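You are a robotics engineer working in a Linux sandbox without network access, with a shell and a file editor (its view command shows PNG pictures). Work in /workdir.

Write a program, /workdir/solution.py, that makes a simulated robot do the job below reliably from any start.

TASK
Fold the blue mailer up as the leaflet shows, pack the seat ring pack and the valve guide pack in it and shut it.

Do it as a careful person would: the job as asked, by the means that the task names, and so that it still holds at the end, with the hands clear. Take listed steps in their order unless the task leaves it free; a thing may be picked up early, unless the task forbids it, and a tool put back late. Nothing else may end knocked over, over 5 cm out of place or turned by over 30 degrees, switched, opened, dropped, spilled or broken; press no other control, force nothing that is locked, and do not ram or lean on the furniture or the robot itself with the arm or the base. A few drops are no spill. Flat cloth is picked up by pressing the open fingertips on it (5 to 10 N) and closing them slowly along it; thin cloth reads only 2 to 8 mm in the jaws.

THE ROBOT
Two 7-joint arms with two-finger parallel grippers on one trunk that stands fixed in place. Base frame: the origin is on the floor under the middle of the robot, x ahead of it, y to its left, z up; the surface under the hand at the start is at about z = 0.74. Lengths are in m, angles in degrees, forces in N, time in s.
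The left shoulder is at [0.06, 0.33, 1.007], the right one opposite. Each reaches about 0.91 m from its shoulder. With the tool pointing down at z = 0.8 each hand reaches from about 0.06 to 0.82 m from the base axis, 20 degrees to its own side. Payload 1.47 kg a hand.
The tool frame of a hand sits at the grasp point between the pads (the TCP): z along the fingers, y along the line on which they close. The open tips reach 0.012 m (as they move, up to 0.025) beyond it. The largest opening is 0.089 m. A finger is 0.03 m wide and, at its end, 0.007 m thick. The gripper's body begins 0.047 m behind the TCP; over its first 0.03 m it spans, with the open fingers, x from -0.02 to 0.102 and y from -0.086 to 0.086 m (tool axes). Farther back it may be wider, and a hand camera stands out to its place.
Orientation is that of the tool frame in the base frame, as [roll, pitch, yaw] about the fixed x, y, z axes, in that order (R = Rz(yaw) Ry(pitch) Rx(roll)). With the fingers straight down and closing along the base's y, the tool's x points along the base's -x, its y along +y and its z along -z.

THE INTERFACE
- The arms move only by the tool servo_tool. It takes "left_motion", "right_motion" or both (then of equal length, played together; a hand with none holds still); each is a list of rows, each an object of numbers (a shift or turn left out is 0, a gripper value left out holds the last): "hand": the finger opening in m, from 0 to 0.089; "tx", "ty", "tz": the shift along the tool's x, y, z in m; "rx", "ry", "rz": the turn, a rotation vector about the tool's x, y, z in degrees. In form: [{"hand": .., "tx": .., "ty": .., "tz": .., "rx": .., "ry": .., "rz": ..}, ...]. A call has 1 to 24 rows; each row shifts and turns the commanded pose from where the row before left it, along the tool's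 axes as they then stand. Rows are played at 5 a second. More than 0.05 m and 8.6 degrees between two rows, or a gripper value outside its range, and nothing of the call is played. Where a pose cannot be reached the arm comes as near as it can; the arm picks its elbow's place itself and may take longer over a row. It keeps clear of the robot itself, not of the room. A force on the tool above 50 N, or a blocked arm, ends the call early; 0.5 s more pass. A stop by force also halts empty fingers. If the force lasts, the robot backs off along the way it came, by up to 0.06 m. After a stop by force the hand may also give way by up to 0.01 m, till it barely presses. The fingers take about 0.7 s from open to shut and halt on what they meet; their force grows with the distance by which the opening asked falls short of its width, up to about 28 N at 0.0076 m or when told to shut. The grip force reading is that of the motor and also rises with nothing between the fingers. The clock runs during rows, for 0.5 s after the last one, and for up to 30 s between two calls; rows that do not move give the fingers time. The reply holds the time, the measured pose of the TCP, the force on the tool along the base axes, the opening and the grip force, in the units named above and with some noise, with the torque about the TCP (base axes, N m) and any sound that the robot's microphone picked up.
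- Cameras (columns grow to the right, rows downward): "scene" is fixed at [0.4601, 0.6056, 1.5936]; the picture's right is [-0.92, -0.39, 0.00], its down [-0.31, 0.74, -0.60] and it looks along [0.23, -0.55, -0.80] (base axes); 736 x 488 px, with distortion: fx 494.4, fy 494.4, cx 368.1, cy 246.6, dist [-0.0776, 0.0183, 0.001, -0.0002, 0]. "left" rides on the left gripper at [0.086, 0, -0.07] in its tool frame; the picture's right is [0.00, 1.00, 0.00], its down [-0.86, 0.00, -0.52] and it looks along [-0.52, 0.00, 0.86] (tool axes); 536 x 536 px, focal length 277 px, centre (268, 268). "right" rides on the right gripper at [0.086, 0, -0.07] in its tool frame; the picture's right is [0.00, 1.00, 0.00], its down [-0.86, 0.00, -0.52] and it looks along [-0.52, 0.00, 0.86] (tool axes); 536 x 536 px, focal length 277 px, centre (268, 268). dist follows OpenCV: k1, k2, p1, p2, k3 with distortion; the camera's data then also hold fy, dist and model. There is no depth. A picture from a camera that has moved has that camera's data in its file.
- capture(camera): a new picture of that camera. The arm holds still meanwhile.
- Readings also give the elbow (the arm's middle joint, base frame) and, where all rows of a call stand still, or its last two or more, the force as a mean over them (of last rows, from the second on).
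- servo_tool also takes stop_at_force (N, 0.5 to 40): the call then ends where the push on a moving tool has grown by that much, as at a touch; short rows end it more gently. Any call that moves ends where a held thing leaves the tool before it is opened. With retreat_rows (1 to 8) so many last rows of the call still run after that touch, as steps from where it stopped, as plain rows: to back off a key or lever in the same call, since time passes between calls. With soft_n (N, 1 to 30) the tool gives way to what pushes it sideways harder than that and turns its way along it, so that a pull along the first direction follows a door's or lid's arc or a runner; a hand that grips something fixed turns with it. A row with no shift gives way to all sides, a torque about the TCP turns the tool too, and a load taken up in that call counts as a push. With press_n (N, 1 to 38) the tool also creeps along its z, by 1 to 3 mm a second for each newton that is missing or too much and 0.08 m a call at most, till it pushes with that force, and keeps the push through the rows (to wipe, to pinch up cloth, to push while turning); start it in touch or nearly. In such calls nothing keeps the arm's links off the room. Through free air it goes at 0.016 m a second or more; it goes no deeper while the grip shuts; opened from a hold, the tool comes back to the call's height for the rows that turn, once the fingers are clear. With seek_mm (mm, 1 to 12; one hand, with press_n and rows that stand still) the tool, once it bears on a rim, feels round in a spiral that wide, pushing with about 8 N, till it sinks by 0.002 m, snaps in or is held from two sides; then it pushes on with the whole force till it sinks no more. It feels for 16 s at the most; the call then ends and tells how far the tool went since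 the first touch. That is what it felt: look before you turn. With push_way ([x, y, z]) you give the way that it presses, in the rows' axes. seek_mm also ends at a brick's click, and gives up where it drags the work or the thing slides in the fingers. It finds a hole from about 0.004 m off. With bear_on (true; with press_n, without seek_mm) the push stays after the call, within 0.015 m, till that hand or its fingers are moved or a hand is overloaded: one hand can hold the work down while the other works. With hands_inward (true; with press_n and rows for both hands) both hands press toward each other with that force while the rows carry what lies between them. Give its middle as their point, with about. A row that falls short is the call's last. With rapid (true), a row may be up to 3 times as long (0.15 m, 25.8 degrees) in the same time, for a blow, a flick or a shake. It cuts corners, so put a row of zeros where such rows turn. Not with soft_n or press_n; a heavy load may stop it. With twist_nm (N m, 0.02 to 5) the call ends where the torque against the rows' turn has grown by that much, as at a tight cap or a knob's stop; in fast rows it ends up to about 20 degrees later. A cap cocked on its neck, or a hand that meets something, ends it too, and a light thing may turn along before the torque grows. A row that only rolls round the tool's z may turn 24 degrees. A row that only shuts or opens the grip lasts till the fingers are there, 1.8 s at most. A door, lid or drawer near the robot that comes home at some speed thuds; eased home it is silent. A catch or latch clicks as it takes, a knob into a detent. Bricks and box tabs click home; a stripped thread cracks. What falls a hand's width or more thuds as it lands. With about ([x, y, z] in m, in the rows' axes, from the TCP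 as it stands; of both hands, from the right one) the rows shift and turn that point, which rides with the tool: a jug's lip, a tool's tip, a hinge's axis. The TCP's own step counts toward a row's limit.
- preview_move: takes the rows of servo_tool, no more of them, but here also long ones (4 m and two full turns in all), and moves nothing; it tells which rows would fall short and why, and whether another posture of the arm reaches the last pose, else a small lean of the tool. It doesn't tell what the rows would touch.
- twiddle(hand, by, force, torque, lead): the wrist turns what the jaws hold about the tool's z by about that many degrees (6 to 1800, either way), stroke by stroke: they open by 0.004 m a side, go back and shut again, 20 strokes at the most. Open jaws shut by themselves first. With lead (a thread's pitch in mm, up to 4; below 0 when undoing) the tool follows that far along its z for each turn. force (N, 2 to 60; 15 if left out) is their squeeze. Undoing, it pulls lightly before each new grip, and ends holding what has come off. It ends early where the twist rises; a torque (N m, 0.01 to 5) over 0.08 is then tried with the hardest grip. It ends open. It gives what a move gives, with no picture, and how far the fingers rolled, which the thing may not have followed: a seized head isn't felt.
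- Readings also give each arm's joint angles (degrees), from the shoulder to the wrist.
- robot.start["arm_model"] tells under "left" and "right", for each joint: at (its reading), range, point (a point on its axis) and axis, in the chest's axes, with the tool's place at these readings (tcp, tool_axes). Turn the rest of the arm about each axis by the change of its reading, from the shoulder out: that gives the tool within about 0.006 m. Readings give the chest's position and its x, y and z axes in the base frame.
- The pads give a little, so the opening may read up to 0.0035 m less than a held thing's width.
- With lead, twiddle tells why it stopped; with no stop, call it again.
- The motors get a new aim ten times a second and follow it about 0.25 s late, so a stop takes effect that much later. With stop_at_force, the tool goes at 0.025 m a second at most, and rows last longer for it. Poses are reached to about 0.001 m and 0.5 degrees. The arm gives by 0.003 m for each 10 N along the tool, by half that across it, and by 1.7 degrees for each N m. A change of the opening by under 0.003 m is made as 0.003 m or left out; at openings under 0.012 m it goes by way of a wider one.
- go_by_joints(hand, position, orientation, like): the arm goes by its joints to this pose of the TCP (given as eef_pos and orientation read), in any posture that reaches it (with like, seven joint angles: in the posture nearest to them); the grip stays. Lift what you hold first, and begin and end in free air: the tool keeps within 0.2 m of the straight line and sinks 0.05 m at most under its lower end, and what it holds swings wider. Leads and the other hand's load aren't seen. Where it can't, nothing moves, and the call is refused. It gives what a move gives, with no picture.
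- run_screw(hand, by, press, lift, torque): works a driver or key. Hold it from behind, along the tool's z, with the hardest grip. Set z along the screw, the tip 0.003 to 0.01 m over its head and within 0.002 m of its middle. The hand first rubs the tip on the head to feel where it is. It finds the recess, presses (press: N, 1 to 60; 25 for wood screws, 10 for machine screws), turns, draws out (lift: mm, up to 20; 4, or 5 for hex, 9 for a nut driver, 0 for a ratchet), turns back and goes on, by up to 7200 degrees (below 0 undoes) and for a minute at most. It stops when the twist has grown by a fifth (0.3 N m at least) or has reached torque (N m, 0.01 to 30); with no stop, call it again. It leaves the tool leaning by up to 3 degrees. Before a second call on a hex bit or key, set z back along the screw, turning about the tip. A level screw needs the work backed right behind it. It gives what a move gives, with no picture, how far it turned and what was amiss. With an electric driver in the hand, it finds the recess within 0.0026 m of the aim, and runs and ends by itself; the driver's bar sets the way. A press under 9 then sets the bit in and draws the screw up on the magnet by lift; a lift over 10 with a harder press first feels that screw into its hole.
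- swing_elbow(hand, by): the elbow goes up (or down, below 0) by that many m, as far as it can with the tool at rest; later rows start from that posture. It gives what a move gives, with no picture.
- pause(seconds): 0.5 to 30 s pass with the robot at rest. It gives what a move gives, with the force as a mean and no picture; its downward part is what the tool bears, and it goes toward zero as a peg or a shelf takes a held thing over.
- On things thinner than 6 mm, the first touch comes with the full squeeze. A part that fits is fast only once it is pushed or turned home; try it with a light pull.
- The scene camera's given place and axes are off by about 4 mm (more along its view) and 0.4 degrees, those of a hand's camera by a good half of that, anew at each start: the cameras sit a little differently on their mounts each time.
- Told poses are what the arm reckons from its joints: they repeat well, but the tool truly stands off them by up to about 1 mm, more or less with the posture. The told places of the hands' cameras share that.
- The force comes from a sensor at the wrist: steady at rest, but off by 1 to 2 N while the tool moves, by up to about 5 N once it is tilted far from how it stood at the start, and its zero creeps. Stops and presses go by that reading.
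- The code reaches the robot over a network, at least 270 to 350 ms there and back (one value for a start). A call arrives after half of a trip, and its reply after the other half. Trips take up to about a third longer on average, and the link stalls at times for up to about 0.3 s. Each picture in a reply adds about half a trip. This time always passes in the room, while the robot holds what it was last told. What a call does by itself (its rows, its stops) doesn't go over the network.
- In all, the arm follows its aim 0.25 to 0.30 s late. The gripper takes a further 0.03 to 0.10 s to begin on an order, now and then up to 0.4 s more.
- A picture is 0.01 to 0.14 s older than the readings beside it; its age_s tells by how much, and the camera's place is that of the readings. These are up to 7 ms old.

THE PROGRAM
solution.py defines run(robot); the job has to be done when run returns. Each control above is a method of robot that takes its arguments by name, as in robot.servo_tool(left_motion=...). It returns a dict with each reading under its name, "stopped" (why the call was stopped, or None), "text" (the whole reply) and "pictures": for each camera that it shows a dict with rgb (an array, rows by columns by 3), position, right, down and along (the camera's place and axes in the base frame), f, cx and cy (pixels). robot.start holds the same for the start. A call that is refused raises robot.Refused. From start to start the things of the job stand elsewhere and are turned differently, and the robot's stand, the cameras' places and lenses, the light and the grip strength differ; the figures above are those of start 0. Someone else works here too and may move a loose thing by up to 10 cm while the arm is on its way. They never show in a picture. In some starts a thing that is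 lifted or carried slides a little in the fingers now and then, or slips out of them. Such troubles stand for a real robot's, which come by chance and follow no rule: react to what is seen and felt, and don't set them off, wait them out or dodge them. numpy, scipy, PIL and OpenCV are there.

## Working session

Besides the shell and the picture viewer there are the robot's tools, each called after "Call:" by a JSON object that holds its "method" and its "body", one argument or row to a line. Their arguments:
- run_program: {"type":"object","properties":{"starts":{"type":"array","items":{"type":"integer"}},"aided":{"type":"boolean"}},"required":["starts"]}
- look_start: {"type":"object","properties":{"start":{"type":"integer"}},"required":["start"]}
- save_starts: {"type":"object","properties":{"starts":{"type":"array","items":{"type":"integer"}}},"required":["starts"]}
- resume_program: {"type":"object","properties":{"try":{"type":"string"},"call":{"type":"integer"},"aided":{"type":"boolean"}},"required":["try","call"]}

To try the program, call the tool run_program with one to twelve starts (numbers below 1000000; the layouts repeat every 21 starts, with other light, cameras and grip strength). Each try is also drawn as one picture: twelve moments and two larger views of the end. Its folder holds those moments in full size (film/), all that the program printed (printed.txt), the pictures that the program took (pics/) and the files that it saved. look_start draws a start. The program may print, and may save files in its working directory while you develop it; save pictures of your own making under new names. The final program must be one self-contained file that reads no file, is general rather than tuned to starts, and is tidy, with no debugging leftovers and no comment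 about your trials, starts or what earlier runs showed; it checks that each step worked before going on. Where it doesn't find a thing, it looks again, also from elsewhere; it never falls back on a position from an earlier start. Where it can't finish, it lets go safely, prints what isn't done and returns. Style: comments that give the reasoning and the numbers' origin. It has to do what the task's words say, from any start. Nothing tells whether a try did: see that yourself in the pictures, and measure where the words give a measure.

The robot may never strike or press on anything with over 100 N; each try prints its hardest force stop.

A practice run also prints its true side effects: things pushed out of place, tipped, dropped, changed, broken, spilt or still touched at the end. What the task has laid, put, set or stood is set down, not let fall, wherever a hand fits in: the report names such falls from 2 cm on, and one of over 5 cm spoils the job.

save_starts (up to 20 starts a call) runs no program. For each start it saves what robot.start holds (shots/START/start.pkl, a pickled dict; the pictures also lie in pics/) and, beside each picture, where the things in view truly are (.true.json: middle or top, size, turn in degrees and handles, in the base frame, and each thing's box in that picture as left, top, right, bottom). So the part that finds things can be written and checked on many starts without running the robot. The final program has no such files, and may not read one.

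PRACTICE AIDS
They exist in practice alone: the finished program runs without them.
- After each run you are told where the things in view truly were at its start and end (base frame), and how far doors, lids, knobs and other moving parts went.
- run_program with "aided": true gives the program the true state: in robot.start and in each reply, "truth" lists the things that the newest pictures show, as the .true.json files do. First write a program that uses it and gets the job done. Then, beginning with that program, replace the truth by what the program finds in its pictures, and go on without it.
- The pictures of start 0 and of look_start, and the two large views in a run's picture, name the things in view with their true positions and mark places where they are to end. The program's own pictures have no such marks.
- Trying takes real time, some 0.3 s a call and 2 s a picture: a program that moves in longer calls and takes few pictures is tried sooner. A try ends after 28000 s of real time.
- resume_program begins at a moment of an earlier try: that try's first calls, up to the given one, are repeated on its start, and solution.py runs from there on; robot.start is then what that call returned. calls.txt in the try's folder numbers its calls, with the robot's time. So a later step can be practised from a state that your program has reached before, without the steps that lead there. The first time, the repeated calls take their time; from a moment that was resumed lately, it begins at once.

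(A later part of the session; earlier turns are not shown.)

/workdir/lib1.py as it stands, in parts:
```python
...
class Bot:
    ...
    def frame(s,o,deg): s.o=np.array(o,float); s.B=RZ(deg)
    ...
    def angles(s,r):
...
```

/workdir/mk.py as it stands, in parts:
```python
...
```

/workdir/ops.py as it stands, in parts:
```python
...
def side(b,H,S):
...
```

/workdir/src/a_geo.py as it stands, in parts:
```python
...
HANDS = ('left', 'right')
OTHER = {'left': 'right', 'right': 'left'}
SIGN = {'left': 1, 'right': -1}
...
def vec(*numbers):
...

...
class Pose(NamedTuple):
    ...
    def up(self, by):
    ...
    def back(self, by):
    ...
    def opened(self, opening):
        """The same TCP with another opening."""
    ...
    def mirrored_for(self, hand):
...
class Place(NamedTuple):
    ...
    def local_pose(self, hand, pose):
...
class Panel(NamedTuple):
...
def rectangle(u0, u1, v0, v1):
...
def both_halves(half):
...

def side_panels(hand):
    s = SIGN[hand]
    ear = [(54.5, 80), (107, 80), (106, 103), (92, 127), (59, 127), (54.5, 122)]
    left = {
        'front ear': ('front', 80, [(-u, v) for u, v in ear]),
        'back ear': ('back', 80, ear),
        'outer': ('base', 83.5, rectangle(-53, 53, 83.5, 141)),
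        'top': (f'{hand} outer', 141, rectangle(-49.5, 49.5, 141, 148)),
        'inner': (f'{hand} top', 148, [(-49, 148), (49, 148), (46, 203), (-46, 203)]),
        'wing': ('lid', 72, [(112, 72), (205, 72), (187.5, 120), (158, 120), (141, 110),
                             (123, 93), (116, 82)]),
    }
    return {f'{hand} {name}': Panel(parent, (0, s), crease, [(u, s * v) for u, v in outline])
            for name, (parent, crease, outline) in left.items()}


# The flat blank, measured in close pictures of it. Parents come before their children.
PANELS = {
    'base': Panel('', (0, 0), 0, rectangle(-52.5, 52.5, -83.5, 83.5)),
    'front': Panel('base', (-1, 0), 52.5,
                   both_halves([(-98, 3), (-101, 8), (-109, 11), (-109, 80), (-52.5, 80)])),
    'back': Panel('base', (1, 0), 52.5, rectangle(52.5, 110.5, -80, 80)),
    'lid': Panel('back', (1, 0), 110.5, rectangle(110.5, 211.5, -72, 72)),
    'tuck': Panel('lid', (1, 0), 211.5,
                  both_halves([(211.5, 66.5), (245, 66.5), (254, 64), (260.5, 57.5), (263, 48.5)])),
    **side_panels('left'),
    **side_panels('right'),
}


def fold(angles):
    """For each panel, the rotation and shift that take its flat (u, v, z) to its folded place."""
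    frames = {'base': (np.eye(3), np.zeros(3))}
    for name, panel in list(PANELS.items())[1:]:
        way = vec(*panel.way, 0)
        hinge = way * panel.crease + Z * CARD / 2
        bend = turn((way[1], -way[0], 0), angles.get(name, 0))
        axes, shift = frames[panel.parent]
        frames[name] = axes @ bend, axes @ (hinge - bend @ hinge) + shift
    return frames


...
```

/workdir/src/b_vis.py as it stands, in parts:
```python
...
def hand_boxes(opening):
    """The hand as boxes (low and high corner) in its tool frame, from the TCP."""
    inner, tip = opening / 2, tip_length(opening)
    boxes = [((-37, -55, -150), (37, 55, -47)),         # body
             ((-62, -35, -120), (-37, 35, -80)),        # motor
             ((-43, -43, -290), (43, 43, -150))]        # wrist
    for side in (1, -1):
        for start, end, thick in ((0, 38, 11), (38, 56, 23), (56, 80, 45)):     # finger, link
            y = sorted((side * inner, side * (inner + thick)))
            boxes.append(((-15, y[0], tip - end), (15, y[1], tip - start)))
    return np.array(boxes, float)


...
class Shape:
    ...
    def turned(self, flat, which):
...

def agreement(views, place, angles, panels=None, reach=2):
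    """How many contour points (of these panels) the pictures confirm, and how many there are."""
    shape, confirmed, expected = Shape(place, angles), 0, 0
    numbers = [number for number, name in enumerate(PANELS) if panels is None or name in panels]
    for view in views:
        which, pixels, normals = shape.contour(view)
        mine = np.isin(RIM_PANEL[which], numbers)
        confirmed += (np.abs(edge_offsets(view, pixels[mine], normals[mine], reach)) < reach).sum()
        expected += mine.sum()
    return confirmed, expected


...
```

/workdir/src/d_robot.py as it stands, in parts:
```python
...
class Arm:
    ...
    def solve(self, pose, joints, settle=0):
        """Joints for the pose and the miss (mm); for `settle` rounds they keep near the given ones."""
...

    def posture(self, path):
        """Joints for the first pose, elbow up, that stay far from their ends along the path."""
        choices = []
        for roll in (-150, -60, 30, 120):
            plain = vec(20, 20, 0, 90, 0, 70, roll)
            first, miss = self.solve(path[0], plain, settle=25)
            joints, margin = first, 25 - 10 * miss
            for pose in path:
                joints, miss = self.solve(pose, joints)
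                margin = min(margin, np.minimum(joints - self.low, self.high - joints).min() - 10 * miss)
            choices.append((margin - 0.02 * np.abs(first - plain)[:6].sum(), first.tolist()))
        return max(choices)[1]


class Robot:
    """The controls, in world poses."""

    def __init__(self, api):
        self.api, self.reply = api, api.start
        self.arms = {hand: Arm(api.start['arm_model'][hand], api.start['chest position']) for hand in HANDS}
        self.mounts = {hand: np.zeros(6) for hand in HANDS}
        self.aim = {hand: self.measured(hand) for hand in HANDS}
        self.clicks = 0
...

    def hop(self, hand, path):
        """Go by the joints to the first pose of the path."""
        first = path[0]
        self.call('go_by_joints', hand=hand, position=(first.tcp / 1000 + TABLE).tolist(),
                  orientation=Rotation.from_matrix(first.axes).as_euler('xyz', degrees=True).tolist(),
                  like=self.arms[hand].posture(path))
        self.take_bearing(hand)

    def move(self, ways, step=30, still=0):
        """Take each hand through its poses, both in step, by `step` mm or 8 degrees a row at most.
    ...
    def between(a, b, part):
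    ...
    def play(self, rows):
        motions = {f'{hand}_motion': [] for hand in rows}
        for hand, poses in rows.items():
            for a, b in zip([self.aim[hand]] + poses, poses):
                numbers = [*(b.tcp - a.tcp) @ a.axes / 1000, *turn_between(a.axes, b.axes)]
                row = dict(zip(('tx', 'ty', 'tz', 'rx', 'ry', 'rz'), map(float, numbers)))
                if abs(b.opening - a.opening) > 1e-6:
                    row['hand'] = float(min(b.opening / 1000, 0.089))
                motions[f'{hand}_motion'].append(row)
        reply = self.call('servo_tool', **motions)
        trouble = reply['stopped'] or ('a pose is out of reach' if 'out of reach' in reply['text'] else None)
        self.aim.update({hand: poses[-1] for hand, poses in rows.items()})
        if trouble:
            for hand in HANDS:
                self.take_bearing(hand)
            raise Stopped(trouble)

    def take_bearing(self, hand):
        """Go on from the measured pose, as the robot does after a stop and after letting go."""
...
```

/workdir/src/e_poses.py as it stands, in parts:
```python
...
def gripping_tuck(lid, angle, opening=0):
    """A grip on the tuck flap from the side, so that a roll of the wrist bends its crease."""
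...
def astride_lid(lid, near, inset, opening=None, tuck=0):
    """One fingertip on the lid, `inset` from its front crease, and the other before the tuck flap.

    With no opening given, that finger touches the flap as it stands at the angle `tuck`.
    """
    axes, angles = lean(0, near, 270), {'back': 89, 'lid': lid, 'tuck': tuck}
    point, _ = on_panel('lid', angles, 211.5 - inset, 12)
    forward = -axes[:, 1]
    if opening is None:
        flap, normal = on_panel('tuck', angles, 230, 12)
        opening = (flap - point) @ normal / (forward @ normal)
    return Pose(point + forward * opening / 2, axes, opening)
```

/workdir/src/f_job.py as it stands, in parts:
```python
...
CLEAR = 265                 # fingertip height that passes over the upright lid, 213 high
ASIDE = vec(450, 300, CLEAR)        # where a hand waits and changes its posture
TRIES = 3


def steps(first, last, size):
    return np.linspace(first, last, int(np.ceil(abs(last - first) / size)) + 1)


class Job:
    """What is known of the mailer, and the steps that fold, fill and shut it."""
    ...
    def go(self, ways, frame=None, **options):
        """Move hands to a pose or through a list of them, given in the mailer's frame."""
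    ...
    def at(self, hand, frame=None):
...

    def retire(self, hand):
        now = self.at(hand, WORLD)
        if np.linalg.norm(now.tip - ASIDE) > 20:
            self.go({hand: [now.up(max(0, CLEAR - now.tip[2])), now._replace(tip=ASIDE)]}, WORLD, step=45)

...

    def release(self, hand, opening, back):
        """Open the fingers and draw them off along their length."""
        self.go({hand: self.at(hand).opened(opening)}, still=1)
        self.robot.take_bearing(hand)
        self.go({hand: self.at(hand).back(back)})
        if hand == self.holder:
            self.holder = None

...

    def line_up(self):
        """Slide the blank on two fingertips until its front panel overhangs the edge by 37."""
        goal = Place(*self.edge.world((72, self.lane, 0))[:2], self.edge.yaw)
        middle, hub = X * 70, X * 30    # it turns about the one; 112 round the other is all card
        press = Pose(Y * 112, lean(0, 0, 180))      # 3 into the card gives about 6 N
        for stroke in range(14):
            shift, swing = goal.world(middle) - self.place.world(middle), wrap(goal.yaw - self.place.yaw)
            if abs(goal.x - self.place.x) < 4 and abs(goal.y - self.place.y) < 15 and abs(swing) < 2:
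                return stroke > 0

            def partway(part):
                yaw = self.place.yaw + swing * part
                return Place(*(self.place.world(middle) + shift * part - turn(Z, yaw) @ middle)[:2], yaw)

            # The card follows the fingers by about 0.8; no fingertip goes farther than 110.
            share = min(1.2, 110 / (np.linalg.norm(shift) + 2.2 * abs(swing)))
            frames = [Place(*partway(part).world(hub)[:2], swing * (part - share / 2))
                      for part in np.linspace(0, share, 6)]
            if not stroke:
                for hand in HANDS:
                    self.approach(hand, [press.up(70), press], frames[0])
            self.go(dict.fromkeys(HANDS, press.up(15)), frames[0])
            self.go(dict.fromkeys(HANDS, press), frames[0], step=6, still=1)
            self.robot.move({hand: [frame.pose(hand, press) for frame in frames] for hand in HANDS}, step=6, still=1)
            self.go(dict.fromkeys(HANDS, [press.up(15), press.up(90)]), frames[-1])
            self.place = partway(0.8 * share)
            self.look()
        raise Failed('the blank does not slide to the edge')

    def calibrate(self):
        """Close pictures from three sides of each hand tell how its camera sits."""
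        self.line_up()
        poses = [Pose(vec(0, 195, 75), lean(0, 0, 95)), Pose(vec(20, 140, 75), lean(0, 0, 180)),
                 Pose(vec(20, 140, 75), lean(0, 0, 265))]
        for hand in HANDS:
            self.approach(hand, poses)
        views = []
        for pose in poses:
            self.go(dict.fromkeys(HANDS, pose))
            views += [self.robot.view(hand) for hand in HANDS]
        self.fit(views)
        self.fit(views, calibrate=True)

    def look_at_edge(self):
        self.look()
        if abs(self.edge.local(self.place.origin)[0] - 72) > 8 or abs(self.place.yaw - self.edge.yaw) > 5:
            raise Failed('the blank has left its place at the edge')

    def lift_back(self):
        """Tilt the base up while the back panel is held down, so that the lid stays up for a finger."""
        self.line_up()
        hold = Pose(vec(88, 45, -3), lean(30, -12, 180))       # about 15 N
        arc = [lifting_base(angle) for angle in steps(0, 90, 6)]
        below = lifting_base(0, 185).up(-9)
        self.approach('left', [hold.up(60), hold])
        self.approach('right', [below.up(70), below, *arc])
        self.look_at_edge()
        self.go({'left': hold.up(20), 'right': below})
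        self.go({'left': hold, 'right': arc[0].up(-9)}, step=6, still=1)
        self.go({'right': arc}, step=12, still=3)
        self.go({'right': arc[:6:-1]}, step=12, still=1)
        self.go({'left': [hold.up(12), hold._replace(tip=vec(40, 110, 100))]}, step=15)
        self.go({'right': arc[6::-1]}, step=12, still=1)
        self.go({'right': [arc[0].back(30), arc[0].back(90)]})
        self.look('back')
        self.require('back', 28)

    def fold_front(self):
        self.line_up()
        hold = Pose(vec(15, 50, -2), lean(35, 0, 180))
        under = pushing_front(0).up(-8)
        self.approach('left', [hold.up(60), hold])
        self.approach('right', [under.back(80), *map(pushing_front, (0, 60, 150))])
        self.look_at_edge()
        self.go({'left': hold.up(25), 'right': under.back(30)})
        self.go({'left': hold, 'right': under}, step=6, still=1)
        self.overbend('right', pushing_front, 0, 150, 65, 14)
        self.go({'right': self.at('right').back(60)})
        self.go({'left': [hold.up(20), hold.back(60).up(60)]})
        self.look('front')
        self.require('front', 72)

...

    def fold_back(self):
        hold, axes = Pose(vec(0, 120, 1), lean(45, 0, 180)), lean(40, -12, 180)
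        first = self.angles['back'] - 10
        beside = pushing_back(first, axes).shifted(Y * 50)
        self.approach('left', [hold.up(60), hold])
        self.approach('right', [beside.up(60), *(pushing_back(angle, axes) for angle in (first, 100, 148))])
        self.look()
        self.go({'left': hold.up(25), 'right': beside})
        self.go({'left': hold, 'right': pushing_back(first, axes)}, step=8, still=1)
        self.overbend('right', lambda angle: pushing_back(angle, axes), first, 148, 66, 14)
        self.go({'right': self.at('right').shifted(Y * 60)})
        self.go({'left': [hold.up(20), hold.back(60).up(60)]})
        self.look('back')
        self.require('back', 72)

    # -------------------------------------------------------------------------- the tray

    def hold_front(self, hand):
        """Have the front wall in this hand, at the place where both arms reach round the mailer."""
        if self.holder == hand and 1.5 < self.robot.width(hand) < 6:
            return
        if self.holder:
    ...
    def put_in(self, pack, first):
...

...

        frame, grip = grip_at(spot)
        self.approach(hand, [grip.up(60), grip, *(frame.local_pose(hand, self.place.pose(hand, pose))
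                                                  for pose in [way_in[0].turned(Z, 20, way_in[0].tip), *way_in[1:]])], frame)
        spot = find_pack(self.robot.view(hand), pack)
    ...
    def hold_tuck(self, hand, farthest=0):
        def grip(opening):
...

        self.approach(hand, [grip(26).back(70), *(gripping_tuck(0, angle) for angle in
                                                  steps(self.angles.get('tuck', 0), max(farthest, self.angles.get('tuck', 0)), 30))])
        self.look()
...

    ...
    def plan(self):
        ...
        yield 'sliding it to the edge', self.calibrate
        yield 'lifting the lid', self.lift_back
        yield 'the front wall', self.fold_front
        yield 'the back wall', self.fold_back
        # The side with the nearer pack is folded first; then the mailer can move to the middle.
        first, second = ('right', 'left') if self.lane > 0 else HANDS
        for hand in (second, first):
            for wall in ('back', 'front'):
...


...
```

```bash
cd /workdir; python3 - <<'E'
s=open('src/a_geo.py').read()
a=s.index("def side_panels"); b=s.index("def fold(")
s=s[:a]+'''def side_panels(hand):
    s = SIGN[hand]
    ear = [(55, 80), (108.3, 80), (107, 103.5), (92.6, 128.3), (59, 128.3), (55, 122)]
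    wing = [(113, 72), (206.3, 72), (189, 121), (157, 121), (140.3, 111), (123, 95), (115.6, 82.5)]
    left = {
        'front ear': ('front', 80, [(-u, v) for u, v in ear]),
        'back ear': ('back', 80, ear),
        'outer': ('base', 83.5, rectangle(-53.6, 53.6, 83.5, 141.5)),
        'top': (f'{hand} outer', 141.5, rectangle(-49.7, 49.7, 141.5, 148)),
        'inner': (f'{hand} top', 148, [(-49.7, 148), (49.7, 148), (46.8, 205), (-46.8, 205)]),
        'wing': ('lid', 72, wing),
    }
    return {f'{hand} {name}': Panel(parent, (0, s), crease, [(u, s * v) for u, v in outline])
            for name, (parent, crease, outline) in left.items()}


# The flat blank, measured in close pictures of it. Parents come before their children.
PANELS = {
    'base': Panel('', (0, 0), 0, rectangle(-52.5, 52.5, -83.5, 83.5)),
    'front': Panel('base', (-1, 0), 52.5,
                   both_halves([(-99.6, 2.4), (-102, 7.6), (-110, 11.7), (-110, 80), (-52.5, 80)])),
    'back': Panel('base', (1, 0), 52.5, rectangle(52.5, 110.7, -80, 80)),
    'lid': Panel('back', (1, 0), 110.7, rectangle(110.7, 212.3, -72, 72)),
    'tuck': Panel('lid', (1, 0), 212.3,
                  both_halves([(212.3, 67.3), (245, 67.3), (254, 64), (261, 57.7), (264.2, 48.3)])),
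    **side_panels('left'),
    **side_panels('right'),
}


'''+s[b:]
open('src/a_geo.py','w').write(s)
s=open('src/b_vis.py').read()
s=s.replace("             ((-62, -35, -120)","             ((-15, -70, -47), (15, 70, -32)),          # outer links\n             ((-62, -35, -120)")
s=s.replace("panels=None, reach=2)","panels=None, reach=3)")
open('src/b_vis.py','w').write(s)
s=open('src/e_poses.py').read()
s=s.replace("211.5 - inset","PANELS['tuck'].crease - inset")
open('src/e_poses.py','w').write(s)

s=open('src/d_robot.py').read()
a=s.index("    def posture("); b=s.index("class Robot")
s=s[:a]+'''    def follow(self, joints, path):
        """The joints at the path's end, and how far (degrees) they stay from their limits on it."""
        margin = 25
        for pose in path:
            joints, miss = self.solve(pose, joints)
            margin = min(margin, np.minimum(joints - self.low, self.high - joints).min() - 10 * miss)
        return joints, margin

    def posture(self, way_in, path):
        """Joints for the start of the way in that lead to an upright elbow and room on the path."""
        choices = []
        for roll in (-150, -60, 30, 120):
            plain = vec(20, 20, 0, 90, 0, 70, roll)
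            working, _ = self.solve(path[0], plain, settle=25)
            first, margin = self.follow(working, way_in[::-1])
            margin = min(margin, self.follow(working, path)[1])
            choices.append((margin - 0.02 * np.abs(working - plain)[:6].sum(), first.tolist()))
        return max(choices)[1]


'''+s[b:]
s=s.replace('''    def hop(self, hand, path):
        """Go by the joints to the first pose of the path."""
        first = path[0]
''','''    def hop(self, hand, way_in, path):
        """Go by the joints to the start of the way in, in a posture that suits the path."""
        first = way_in[0]
''').replace("like=self.arms[hand].posture(path))\n","like=self.arms[hand].posture(way_in, path))\n        self.aim[hand] = first.opened(self.aim[hand].opening)\n")
open('src/d_robot.py','w').write(s)

s=open('src/f_job.py').read()
a=s.index("    def retire("); b=s.index("    def release(")
s=s[:a]+'''    def retire(self, *hands):
        """Straight up, then out to the side."""
        now = {hand: self.at(hand, WORLD) for hand in hands}
        self.go({hand: [pose.up(max(0, CLEAR - pose.tip[2])), aside(pose)] for hand, pose in now.items()},
                WORLD, step=49)

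    def approach(self, paths, frame=None):
        """Bring hands down to the first poses of their paths, in postures that suit all of them."""
        self.retire(*paths)
        ways = {}
        for hand, path in paths.items():
            path = [(frame or self.place).pose(hand, pose) for pose in path]
            start = aside(path[0].mirrored_for(hand)).mirrored_for(hand)
            ways[hand] = [path[0].up(CLEAR - path[0].tip[2]), path[0]]
            self.robot.hop(hand, [self.robot.between(start, ways[hand][0], part) for part in np.linspace(0, 1, 5)], path)
        self.robot.move(ways, step=49)
        for hand in paths:
            self.robot.take_bearing(hand)

'''+s[b:]
s=s.replace('''ASIDE = vec(450, 300, CLEAR)        # where a hand waits and changes its posture
TRIES = 3

''','''TRIES = 3


def aside(pose):
    """Where a left hand waits and changes its posture: its wrist stays 420 ahead of the robot."""
    return pose._replace(tip=vec(420 + 250 * pose.axes[0, 2], 300, CLEAR))

''')
import re
s=s.replace('''        for hand in HANDS:
            self.approach(hand, [pose], frame)
''','''        self.approach(dict.fromkeys(HANDS, [pose]), frame)
''')
s=s.replace('''                for hand in HANDS:
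                    self.approach(hand, [press.up(70), press], frames[0])
''','''                self.approach(dict.fromkeys(HANDS, [press.up(70), press]), frames[0])
''')
s=s.replace('''        for hand in HANDS:
            self.approach(hand, poses)
        views''','''        self.approach(dict.fromkeys(HANDS, poses))
        views''')
s=re.sub(r"self\.approach\('left', (\[hold.*\])\)\n        self\.approach\('right', (.*)\)\n",r"self.approach({holder: \1, hand: \2})\n",s)
s=re.sub(r"self\.approach\((hand|'left'), (\[.*\])\)\n",r"self.approach({\1: \2})\n",s)
a=s.index("    def lift_back"); b=s.index("    # -------------------------------------------------------------------------- the tray")
t=s[a:b].replace("'left'","holder").replace("'right'","hand").replace("self.line_up()","self.line_up(8)\n        holder = OTHER[hand]").replace("def lift_back(self)","def lift_back(self, hand)").replace("def fold_front(self)","def fold_front(self, hand)").replace("def fold_back(self):","def fold_back(self, hand):\n        holder = OTHER[hand]")
s=s[:a]+t+s[b:]
s=s.replace("def line_up(self):","def line_up(self, slack):").replace("self.line_up()","self.line_up(4)").replace("(72, self.lane, 0)","(70, self.lane, 0)").replace("overhangs the edge by 37","overhangs the edge by 40")
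s=s.replace("if abs(goal.x - self.place.x) < 4 and abs(goal.y - self.place.y) < 15 and abs(swing) < 2:\n                return stroke > 0","if max(abs(goal.x - self.place.x), abs(goal.y - self.place.y) / 3, 2 * abs(swing)) < slack:\n                return")
s=s.replace("[0] - 72) > 8 or","[0] - 70) > 10 or")
s=s.replace('''        yield 'lifting the lid', self.lift_back
        yield 'the front wall', self.fold_front
        yield 'the back wall', self.fold_back
        # The side with the nearer pack is folded first; then the mailer can move to the middle.
        first, second = ('right', 'left') if self.lane > 0 else HANDS
''','''        # The arm farther from the mailer has room at the edge. Its side, with the nearer pack,
        # is folded first; then the mailer can move to the middle.
        first, second = ('right', 'left') if self.lane >= 0 else HANDS
        yield 'lifting the lid', self.lift_back, first
        yield 'the front wall', self.fold_front, first
        yield 'the back wall', self.fold_back, first
''')
s=s.replace('''        self.approach(hand, [grip.up(60), grip, *(frame.local_pose(hand, self.place.pose(hand, pose))
                                                  for pose in [way_in[0].turned(Z, 20, way_in[0].tip), *way_in[1:]])], frame)''','''        self.approach({hand: [grip.up(60), grip, *(frame.local_pose(hand, self.place.pose(hand, pose))
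                                                   for pose in [way_in[0].turned(Z, 20, way_in[0].tip), *way_in[1:]])]}, frame)''')
s=s.replace('''        self.approach(hand, [grip(26).back(70), *(gripping_tuck(0, angle) for angle in
                                                  steps(self.angles.get('tuck', 0), max(farthest, self.angles.get('tuck', 0)), 30))])''','''        bent = self.angles['tuck']
        self.approach({hand: [grip(26).back(70), *(gripping_tuck(0, angle) for angle in steps(bent, max(farthest, bent), 30))]})''')
open('src/f_job.py','w').write(s)
E
grep -n "approach(" src/f_job.py; python3 v1.py; python3 mk.py truth=1 tries=1
```

```text
47:    def approach(self, paths, frame=None):
88:        self.approach(dict.fromkeys(HANDS, [pose]), frame)
156:                self.approach(dict.fromkeys(HANDS, [press.up(70), press]), frames[0])
170:        self.approach(dict.fromkeys(HANDS, poses))
190:        self.approach({holder: [hold.up(60), hold], hand: [below.up(70), below, *arc]})
207:        self.approach({holder: [hold.up(60), hold], hand: [under.back(80), *map(pushing_front, (0, 60, 150))]})
228:        self.approach({holder: [hold.up(60), hold], hand: [beside.up(60), *(pushing_back(angle, axes) for angle in (first, 100, 148))]})
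247:        self.approach({hand: [gripping_front(85, 40).back(70), gripping_front(85)]})
277:        self.approach({hand: [behind().back(45), *map(pushing, (0, 90, 155))]})
289:        self.approach({hand: [arc[0].shifted(Y * 60), *arc]})
301:        self.approach({hand: [beside, *map(raising_side, (10, 50, 90)), *map(rolling_side, (0, 80, 140))]})
368:        self.approach({hand: [grip.up(60), grip, *(frame.local_pose(hand, self.place.pose(hand, pose))
405:        self.approach({hand: [pinning_side(70).back(60), pinning_side(57)]})
418:        self.approach({hand: [grip(26).back(70), *(gripping_tuck(0, angle) for angle in steps(bent, max(farthest, bent), 30))]})
440:        self.approach({hand: [behind.back(70), *map(pushing_wing, (0, 90, 155))]})
458:        self.approach({'left': [sweep[0].up(70), sweep[0], sweep[-1], enter[-1]]})
032_start0/ true [0.588, 0.089] 4.0 [589.   88.8   3.9] [588.7  88.6   3.7] [[-0.59, -1.11, -7.64, -0.08, 0.09, -0.43], [2.55, -0.46, -3.43, 0.07, -0.16, 0.0]] (np.int64(1057), np.int64(1059)) 1.6 0.9
032_start1/ true [0.628, 0.103] 265.0 [628.8 104.4 -95. ] [627.  103.7 -94.9] [[-2.13, -0.84, -1.42, 0.18, 0.04, 0.15], [-0.08, -0.45, 3.9, 0.16, -0.3, 0.21]] (np.int64(1011), np.int64(1019)) 1.7 0.9
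032_start14 true [0.44, 0.065] 31.0 [439.6  64.5  31.6] [440.2  64.   31.5] [[-1.86, 2.99, -1.83, 0.08, -0.16, 0.2], [-0.93, 0.64, 1.61, 0.18, -0.06, 0.09]] (np.int64(1357), np.int64(1368)) 1.6 1.0
032_start19 true [0.619, 0.129] 18.0 [617.1 129.1  18.5] [618.6 129.   18.2] [[2.63, 2.72, -2.54, 0.04, 0.06, -0.2], [1.06, 0.93, 2.1, 0.32, -0.08, -0.36]] (np.int64(929), np.int64(931)) 1.4 0.9
032_start8/ true [0.534, -0.029] 109.0 [535.  -30.3 109.1] [534.4 -29.  109.1] [[-0.56, -0.87, -5.05, -0.08, 0.38, 0.05], [0.17, 1.49, -3.59, -0.02, -0.05, -0.03]] (np.int64(1229), np.int64(1233)) 2.1 1.1
```

```bash
cd /workdir; ls; wc -l src/*.py dev.py mk.py solution.py; ls runs | tail -5; nproc
```

```text
__pycache__
ba.pkl
chk.py
dev.py
flat.pkl
geo.py
lay.py
lib0.py
lib1.py
lib2.py
mk.py
mk.sh
ops.py
ortho.py
ov.py
pics
prof.py
runs
sh.sh
shots
solution.py
src
start0
t1.py
t2.py
t3.py
t4.py
v0.py
v1.py
v10.py
v11.py
v2.py
v3.py
v4.py
v5.py
v6.py
v7.py
v8.py
v9.py
   203 src/a_geo.py
   255 src/b_vis.py
    95 src/c_find.py
   161 src/d_robot.py
   110 src/e_poses.py
   511 src/f_job.py
    91 dev.py
    11 mk.py
  1431 solution.py
  2868 total
032_start14
032_start19
032_start8
033_start0
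034_start0
2
```

```bash
cd /workdir; cat src/a_geo.py src/d_robot.py
```

```text
"""Fold a roll-end mailer from its flat blank, put two packs in it and shut it.

Folded card springs back to about 0.6 of the angle it was taken to, so every wall that has
to stand by itself is overbent first. One hand holds the work while the other folds, and
before each step the hand cameras measure where the mailer is and how its creases stand.

Units are mm, degrees and N. Heights count from the table top. In the mailer's own frame
u runs from the middle of its base toward the lid and v to the left. Hand poses are written
for the left hand and mirrored for the right one.
"""
from typing import NamedTuple

import cv2
import numpy as np
from scipy.ndimage import map_coordinates
from scipy.spatial.transform import Rotation

TABLE = np.array([0.0, 0.0, 0.74])      # the table top in the base frame (m), from the task
HANDS = ('left', 'right')
OTHER = {'left': 'right', 'right': 'left'}
SIGN = {'left': 1, 'right': -1}
MIRROR = np.diag([1.0, -1.0, 1.0])


class Failed(Exception):
    """A step did not work; the text says why."""


class Stopped(Failed):
    """A move ended before its last pose."""


# ------------------------------------------------------------------------------ poses

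def vec(*numbers):
    return np.array(numbers, float)


def sin(degrees):
    return np.sin(np.radians(degrees))


def cos(degrees):
    return np.cos(np.radians(degrees))


def wrap(degrees, period=360):
    return (degrees + period / 2) % period - period / 2


def turn(axis, degrees):
    """Rotation matrix about a unit axis."""
    x, y, z = axis
    cross = np.array([[0, -z, y], [z, 0, -x], [-y, x, 0]])
    return np.eye(3) + sin(degrees) * cross + (1 - cos(degrees)) * cross @ cross


X, Y, Z = np.eye(3)


def lean(out=0, near=0, spin=0):
    """Axes of a left hand that points down, its wrist tilted outward and toward the robot.

    With spin 0 its camera is on the robot's side, with 180 ahead and with 270 outside.
    """
    return turn(X, -out) @ turn(Y, -near) @ turn(Z, spin) @ np.diag([-1.0, 1.0, -1.0])


def tip_length(opening):
    """How far the fingertips stand beyond the TCP: they swing on links 55 long."""
    return np.sqrt(55 ** 2 - (opening / 2 - 9) ** 2) - 30.1


class Pose(NamedTuple):
    """A hand: the point midway between its fingertips, its tool axes and its opening."""
    tip: np.ndarray
    axes: np.ndarray
    opening: float = 0.0

    @property
    def tcp(self):
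        return self.tip - self.axes[:, 2] * tip_length(self.opening)

    def shifted(self, by):
        return self._replace(tip=self.tip + by)

    def up(self, by):
        return self.shifted(Z * by)

    def back(self, by):
        return self.shifted(-self.axes[:, 2] * by)

    def opened(self, opening):
        """The same TCP with another opening."""
        return Pose.at_tcp(self.tcp, self.axes, opening)

    def turned(self, axis, degrees, about):
        bend = turn(axis, degrees)
        return Pose(bend @ (self.tip - about) + about, bend @ self.axes, self.opening)

    def mirrored_for(self, hand):
        flip = MIRROR if hand == 'right' else np.eye(3)
        return Pose(flip @ self.tip, flip @ self.axes @ flip, self.opening)

    @staticmethod
    def at_tcp(tcp, axes, opening):
        return Pose(tcp + axes[:, 2] * tip_length(opening), axes, opening)


class Place(NamedTuple):
    """Where a thing lies on the table."""
    x: float
    y: float
    yaw: float

    @property
    def origin(self):
        return vec(self.x, self.y, 0)

    def world(self, points):
        return np.asarray(points, float) @ turn(Z, self.yaw).T + self.origin

    def local(self, points):
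        return (np.asarray(points, float) - self.origin) @ turn(Z, self.yaw)

    def pose(self, hand, pose):
        """The world pose of either hand, from a left hand's pose in this frame."""
        pose = pose.mirrored_for(hand)
        return Pose(self.world(pose.tip), turn(Z, self.yaw) @ pose.axes, pose.opening)

    def local_pose(self, hand, pose):
        return Pose(self.local(pose.tip), turn(Z, -self.yaw) @ pose.axes, pose.opening).mirrored_for(hand)


WORLD = Place(0, 0, 0)


# ------------------------------------------------------------------------------ the blank

CARD = 3.0      # thickness; the face that lies on the table ends up outside


class Panel(NamedTuple):
    parent: str
    way: tuple      # from the crease into the panel, in (u, v)
    crease: float   # the crease's distance from the middle of the base
    outline: list


def rectangle(u0, u1, v0, v1):
    return [(u0, v0), (u1, v0), (u1, v1), (u0, v1)]


def both_halves(half):
    return half + [(u, -v) for u, v in half[::-1]]


def side_panels(hand):
    s = SIGN[hand]
    ear = [(55, 80), (108.3, 80), (107, 103.5), (92.6, 128.3), (59, 128.3), (55, 122)]
    wing = [(113, 72), (206.3, 72), (189, 121), (157, 121), (140.3, 111), (123, 95), (115.6, 82.5)]
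    left = {
        'front ear': ('front', 80, [(-u, v) for u, v in ear]),
        'back ear': ('back', 80, ear),
        'outer': ('base', 83.5, rectangle(-53.6, 53.6, 83.5, 141.5)),
        'top': (f'{hand} outer', 141.5, rectangle(-49.7, 49.7, 141.5, 148)),
        'inner': (f'{hand} top', 148, [(-49.7, 148), (49.7, 148), (46.8, 205), (-46.8, 205)]),
        'wing': ('lid', 72, wing),
    }
    return {f'{hand} {name}': Panel(parent, (0, s), crease, [(u, s * v) for u, v in outline])
            for name, (parent, crease, outline) in left.items()}


# The flat blank, measured in close pictures of it. Parents come before their children.
PANELS = {
    'base': Panel('', (0, 0), 0, rectangle(-52.5, 52.5, -83.5, 83.5)),
    'front': Panel('base', (-1, 0), 52.5,
                   both_halves([(-99.6, 2.4), (-102, 7.6), (-110, 11.7), (-110, 80), (-52.5, 80)])),
    'back': Panel('base', (1, 0), 52.5, rectangle(52.5, 110.7, -80, 80)),
    'lid': Panel('back', (1, 0), 110.7, rectangle(110.7, 212.3, -72, 72)),
    'tuck': Panel('lid', (1, 0), 212.3,
                  both_halves([(212.3, 67.3), (245, 67.3), (254, 64), (261, 57.7), (264.2, 48.3)])),
    **side_panels('left'),
    **side_panels('right'),
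}


def fold(angles):
    """For each panel, the rotation and shift that take its flat (u, v, z) to its folded place."""
    frames = {'base': (np.eye(3), np.zeros(3))}
    for name, panel in list(PANELS.items())[1:]:
        way = vec(*panel.way, 0)
        hinge = way * panel.crease + Z * CARD / 2
        bend = turn((way[1], -way[0], 0), angles.get(name, 0))
        axes, shift = frames[panel.parent]
        frames[name] = axes @ bend, axes @ (hinge - bend @ hinge) + shift
    return frames


def on_panel(name, angles, u, v, z=0.0):
    """A point of the flat blank after folding, and the outward normal of its panel."""
    axes, shift = fold(angles)[name]
    return axes @ vec(u, v, z) + shift, -axes[:, 2]


# ------------------------------------------------------------------------------ moving

def turn_between(axes, other):
    """The rotation vector (degrees, in the first set of axes) that leads to the second set."""
    return Rotation.from_matrix(axes.T @ other).as_rotvec(degrees=True)


class Arm:
    """One arm's joints, to pick a posture from which it can follow a whole path."""

    LEVER = 300     # mm of miss that count as much as a radian

    def __init__(self, model, chest):
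        origin = (np.array(chest) - TABLE) * 1000
        self.zero = np.array(model['at'])
        self.low, self.high = np.transpose(model['range'])
        self.axes = np.array(model['axis']) / np.linalg.norm(model['axis'], axis=1)[:, None]
        self.points = np.array(model['point']) * 1000 + origin
        self.tcp = np.array(model['tcp']) * 1000 + origin
        self.tool = Rotation.from_matrix(np.transpose(model['tool_axes'])).as_matrix()

    def miss(self, joints, pose):
        """How far these joints leave the tool from the pose, and its motion per radian of each."""
        bend, shift, axes, points = np.eye(3), np.zeros(3), [], []
        for axis, point, angle in zip(self.axes, self.points, joints - self.zero):
            axes.append(bend @ axis)
            points.append(bend @ point + shift)
            own = turn(axis, angle)
            bend, shift = bend @ own, shift + bend @ (point - own @ point)
        tcp, tool = bend @ self.tcp + shift, bend @ self.tool
        twist = tool @ np.radians(turn_between(tool, pose.axes))
        return (np.concatenate([pose.tcp - tcp, self.LEVER * twist]),
                np.vstack([np.cross(axes, tcp - points).T, self.LEVER * np.transpose(axes)]))

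    def solve(self, pose, joints, settle=0):
        """Joints for the pose and the miss (mm); for `settle` rounds they keep near the given ones."""
        given = joints
        for count in range(settle + 50):
            miss, slopes = self.miss(joints, pose)
            if count >= settle and np.linalg.norm(miss) < 0.1:
                break
            inverse = slopes.T @ np.linalg.inv(slopes @ slopes.T + 100 * np.eye(6))
            step = np.degrees(inverse @ miss)
            if count < settle:
                step += (np.eye(7) - inverse @ slopes) @ (given - joints) * 0.3
            joints = np.clip(joints + step / max(1, np.abs(step).max() / 17), self.low, self.high)
        return joints, np.linalg.norm(miss)

    def follow(self, joints, path):
        """The joints at the path's end, and how far (degrees) they stay from their limits on it."""
        margin = 25
        for pose in path:
            joints, miss = self.solve(pose, joints)
            margin = min(margin, np.minimum(joints - self.low, self.high - joints).min() - 10 * miss)
        return joints, margin

    def posture(self, way_in, path):
        """Joints for the start of the way in that lead to an upright elbow and room on the path."""
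        choices = []
        for roll in (-150, -60, 30, 120):
            plain = vec(20, 20, 0, 90, 0, 70, roll)
            working, _ = self.solve(path[0], plain, settle=25)
            first, margin = self.follow(working, way_in[::-1])
            margin = min(margin, self.follow(working, path)[1])
            choices.append((margin - 0.02 * np.abs(working - plain)[:6].sum(), first.tolist()))
        return max(choices)[1]


class Robot:
    """The controls, in world poses."""

    def __init__(self, api):
        self.api, self.reply = api, api.start
        self.arms = {hand: Arm(api.start['arm_model'][hand], api.start['chest position']) for hand in HANDS}
        self.mounts = {hand: np.zeros(6) for hand in HANDS}
        self.aim = {hand: self.measured(hand) for hand in HANDS}
        self.clicks = 0

    def measured(self, hand):
        axes = Rotation.from_euler('xyz', self.reply[f'{hand}_orientation'], degrees=True).as_matrix()
        return Pose.at_tcp((np.array(self.reply[f'{hand}_eef_pos']) - TABLE) * 1000, axes, self.width(hand))

    def width(self, hand):
        return self.reply[f'{hand}_width'] * 1000

    def force(self, hand):
        return np.array(self.reply[f'{hand}_ft_force'])

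    def call(self, control, **arguments):
        try:
            reply = getattr(self.api, control)(**arguments)
        except self.api.Refused as refusal:
            raise Failed(f'the robot refused a call ({refusal})') from None
        self.reply = {**self.reply, **reply}        # a picture comes without the readings
        self.clicks += sum(line.count('click') for line in reply['text'].splitlines() if line.startswith('heard'))
        return reply

    def wait(self, seconds):
        self.call('pause', seconds=seconds)

    def view(self, hand):
        picture = self.call('capture', camera=hand)['pictures'][hand]
        return View(hand, picture, [self.measured(each) for each in HANDS], self.mounts[hand])

    def hop(self, hand, way_in, path):
        """Go by the joints to the start of the way in, in a posture that suits the path."""
        first = way_in[0]
        self.call('go_by_joints', hand=hand, position=(first.tcp / 1000 + TABLE).tolist(),
                  orientation=Rotation.from_matrix(first.axes).as_euler('xyz', degrees=True).tolist(),
                  like=self.arms[hand].posture(way_in, path))
        self.aim[hand] = first.opened(self.aim[hand].opening)
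        self.take_bearing(hand)

    def move(self, ways, step=30, still=0):
        """Take each hand through its poses, both in step, by `step` mm or 8 degrees a row at most.

        `still` rows at the end give the fingers and the card time.
        """
        legs = max(len(way) for way in ways.values())
        rows = {hand: [self.aim[hand]] for hand in ways}
        for leg in range(legs):
            ends = {hand: (rows[hand][-1], way[min(leg, len(way) - 1)]) for hand, way in ways.items()}
            count = int(max(max(np.linalg.norm(b.tcp - a.tcp) / step,
                                np.linalg.norm(turn_between(a.axes, b.axes)) / 8)
                            for a, b in ends.values()) - 1e-6) + 1
            for hand, (a, b) in ends.items():
                rows[hand] += [self.between(a, b, part) for part in np.arange(1, count + 1) / count]
        rows = {hand: poses[1:] + poses[-1:] * still for hand, poses in rows.items()}
        for first in range(0, len(next(iter(rows.values()))), 24):
            self.play({hand: poses[first:first + 24] for hand, poses in rows.items()})

    @staticmethod
    def between(a, b, part):
        bend = Rotation.from_rotvec(turn_between(a.axes, b.axes) * part, degrees=True).as_matrix()
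        opening = a.opening + (b.opening - a.opening) * part
        # The fingers reach openings under 12 only by way of a wider one, so they shut instead.
        return Pose.at_tcp(a.tcp + (b.tcp - a.tcp) * part, a.axes @ bend, opening if opening >= 12 else 0)

    def play(self, rows):
        motions = {f'{hand}_motion': [] for hand in rows}
        for hand, poses in rows.items():
            for a, b in zip([self.aim[hand]] + poses, poses):
                numbers = [*(b.tcp - a.tcp) @ a.axes / 1000, *turn_between(a.axes, b.axes)]
                row = dict(zip(('tx', 'ty', 'tz', 'rx', 'ry', 'rz'), map(float, numbers)))
                if abs(b.opening - a.opening) > 1e-6:
                    row['hand'] = float(min(b.opening / 1000, 0.089))
                motions[f'{hand}_motion'].append(row)
        reply = self.call('servo_tool', **motions)
        trouble = reply['stopped'] or ('a pose is out of reach' if 'out of reach' in reply['text'] else None)
        self.aim.update({hand: poses[-1] for hand, poses in rows.items()})
        if trouble:
            for hand in HANDS:
                self.take_bearing(hand)
            raise Stopped(trouble)

    def take_bearing(self, hand):
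        """Go on from the measured pose, as the robot does after a stop and after letting go."""
        now, asked = self.measured(hand), self.aim[hand].opening
        self.aim[hand] = now if abs(now.opening - asked) > 4 else now.opened(asked)
```

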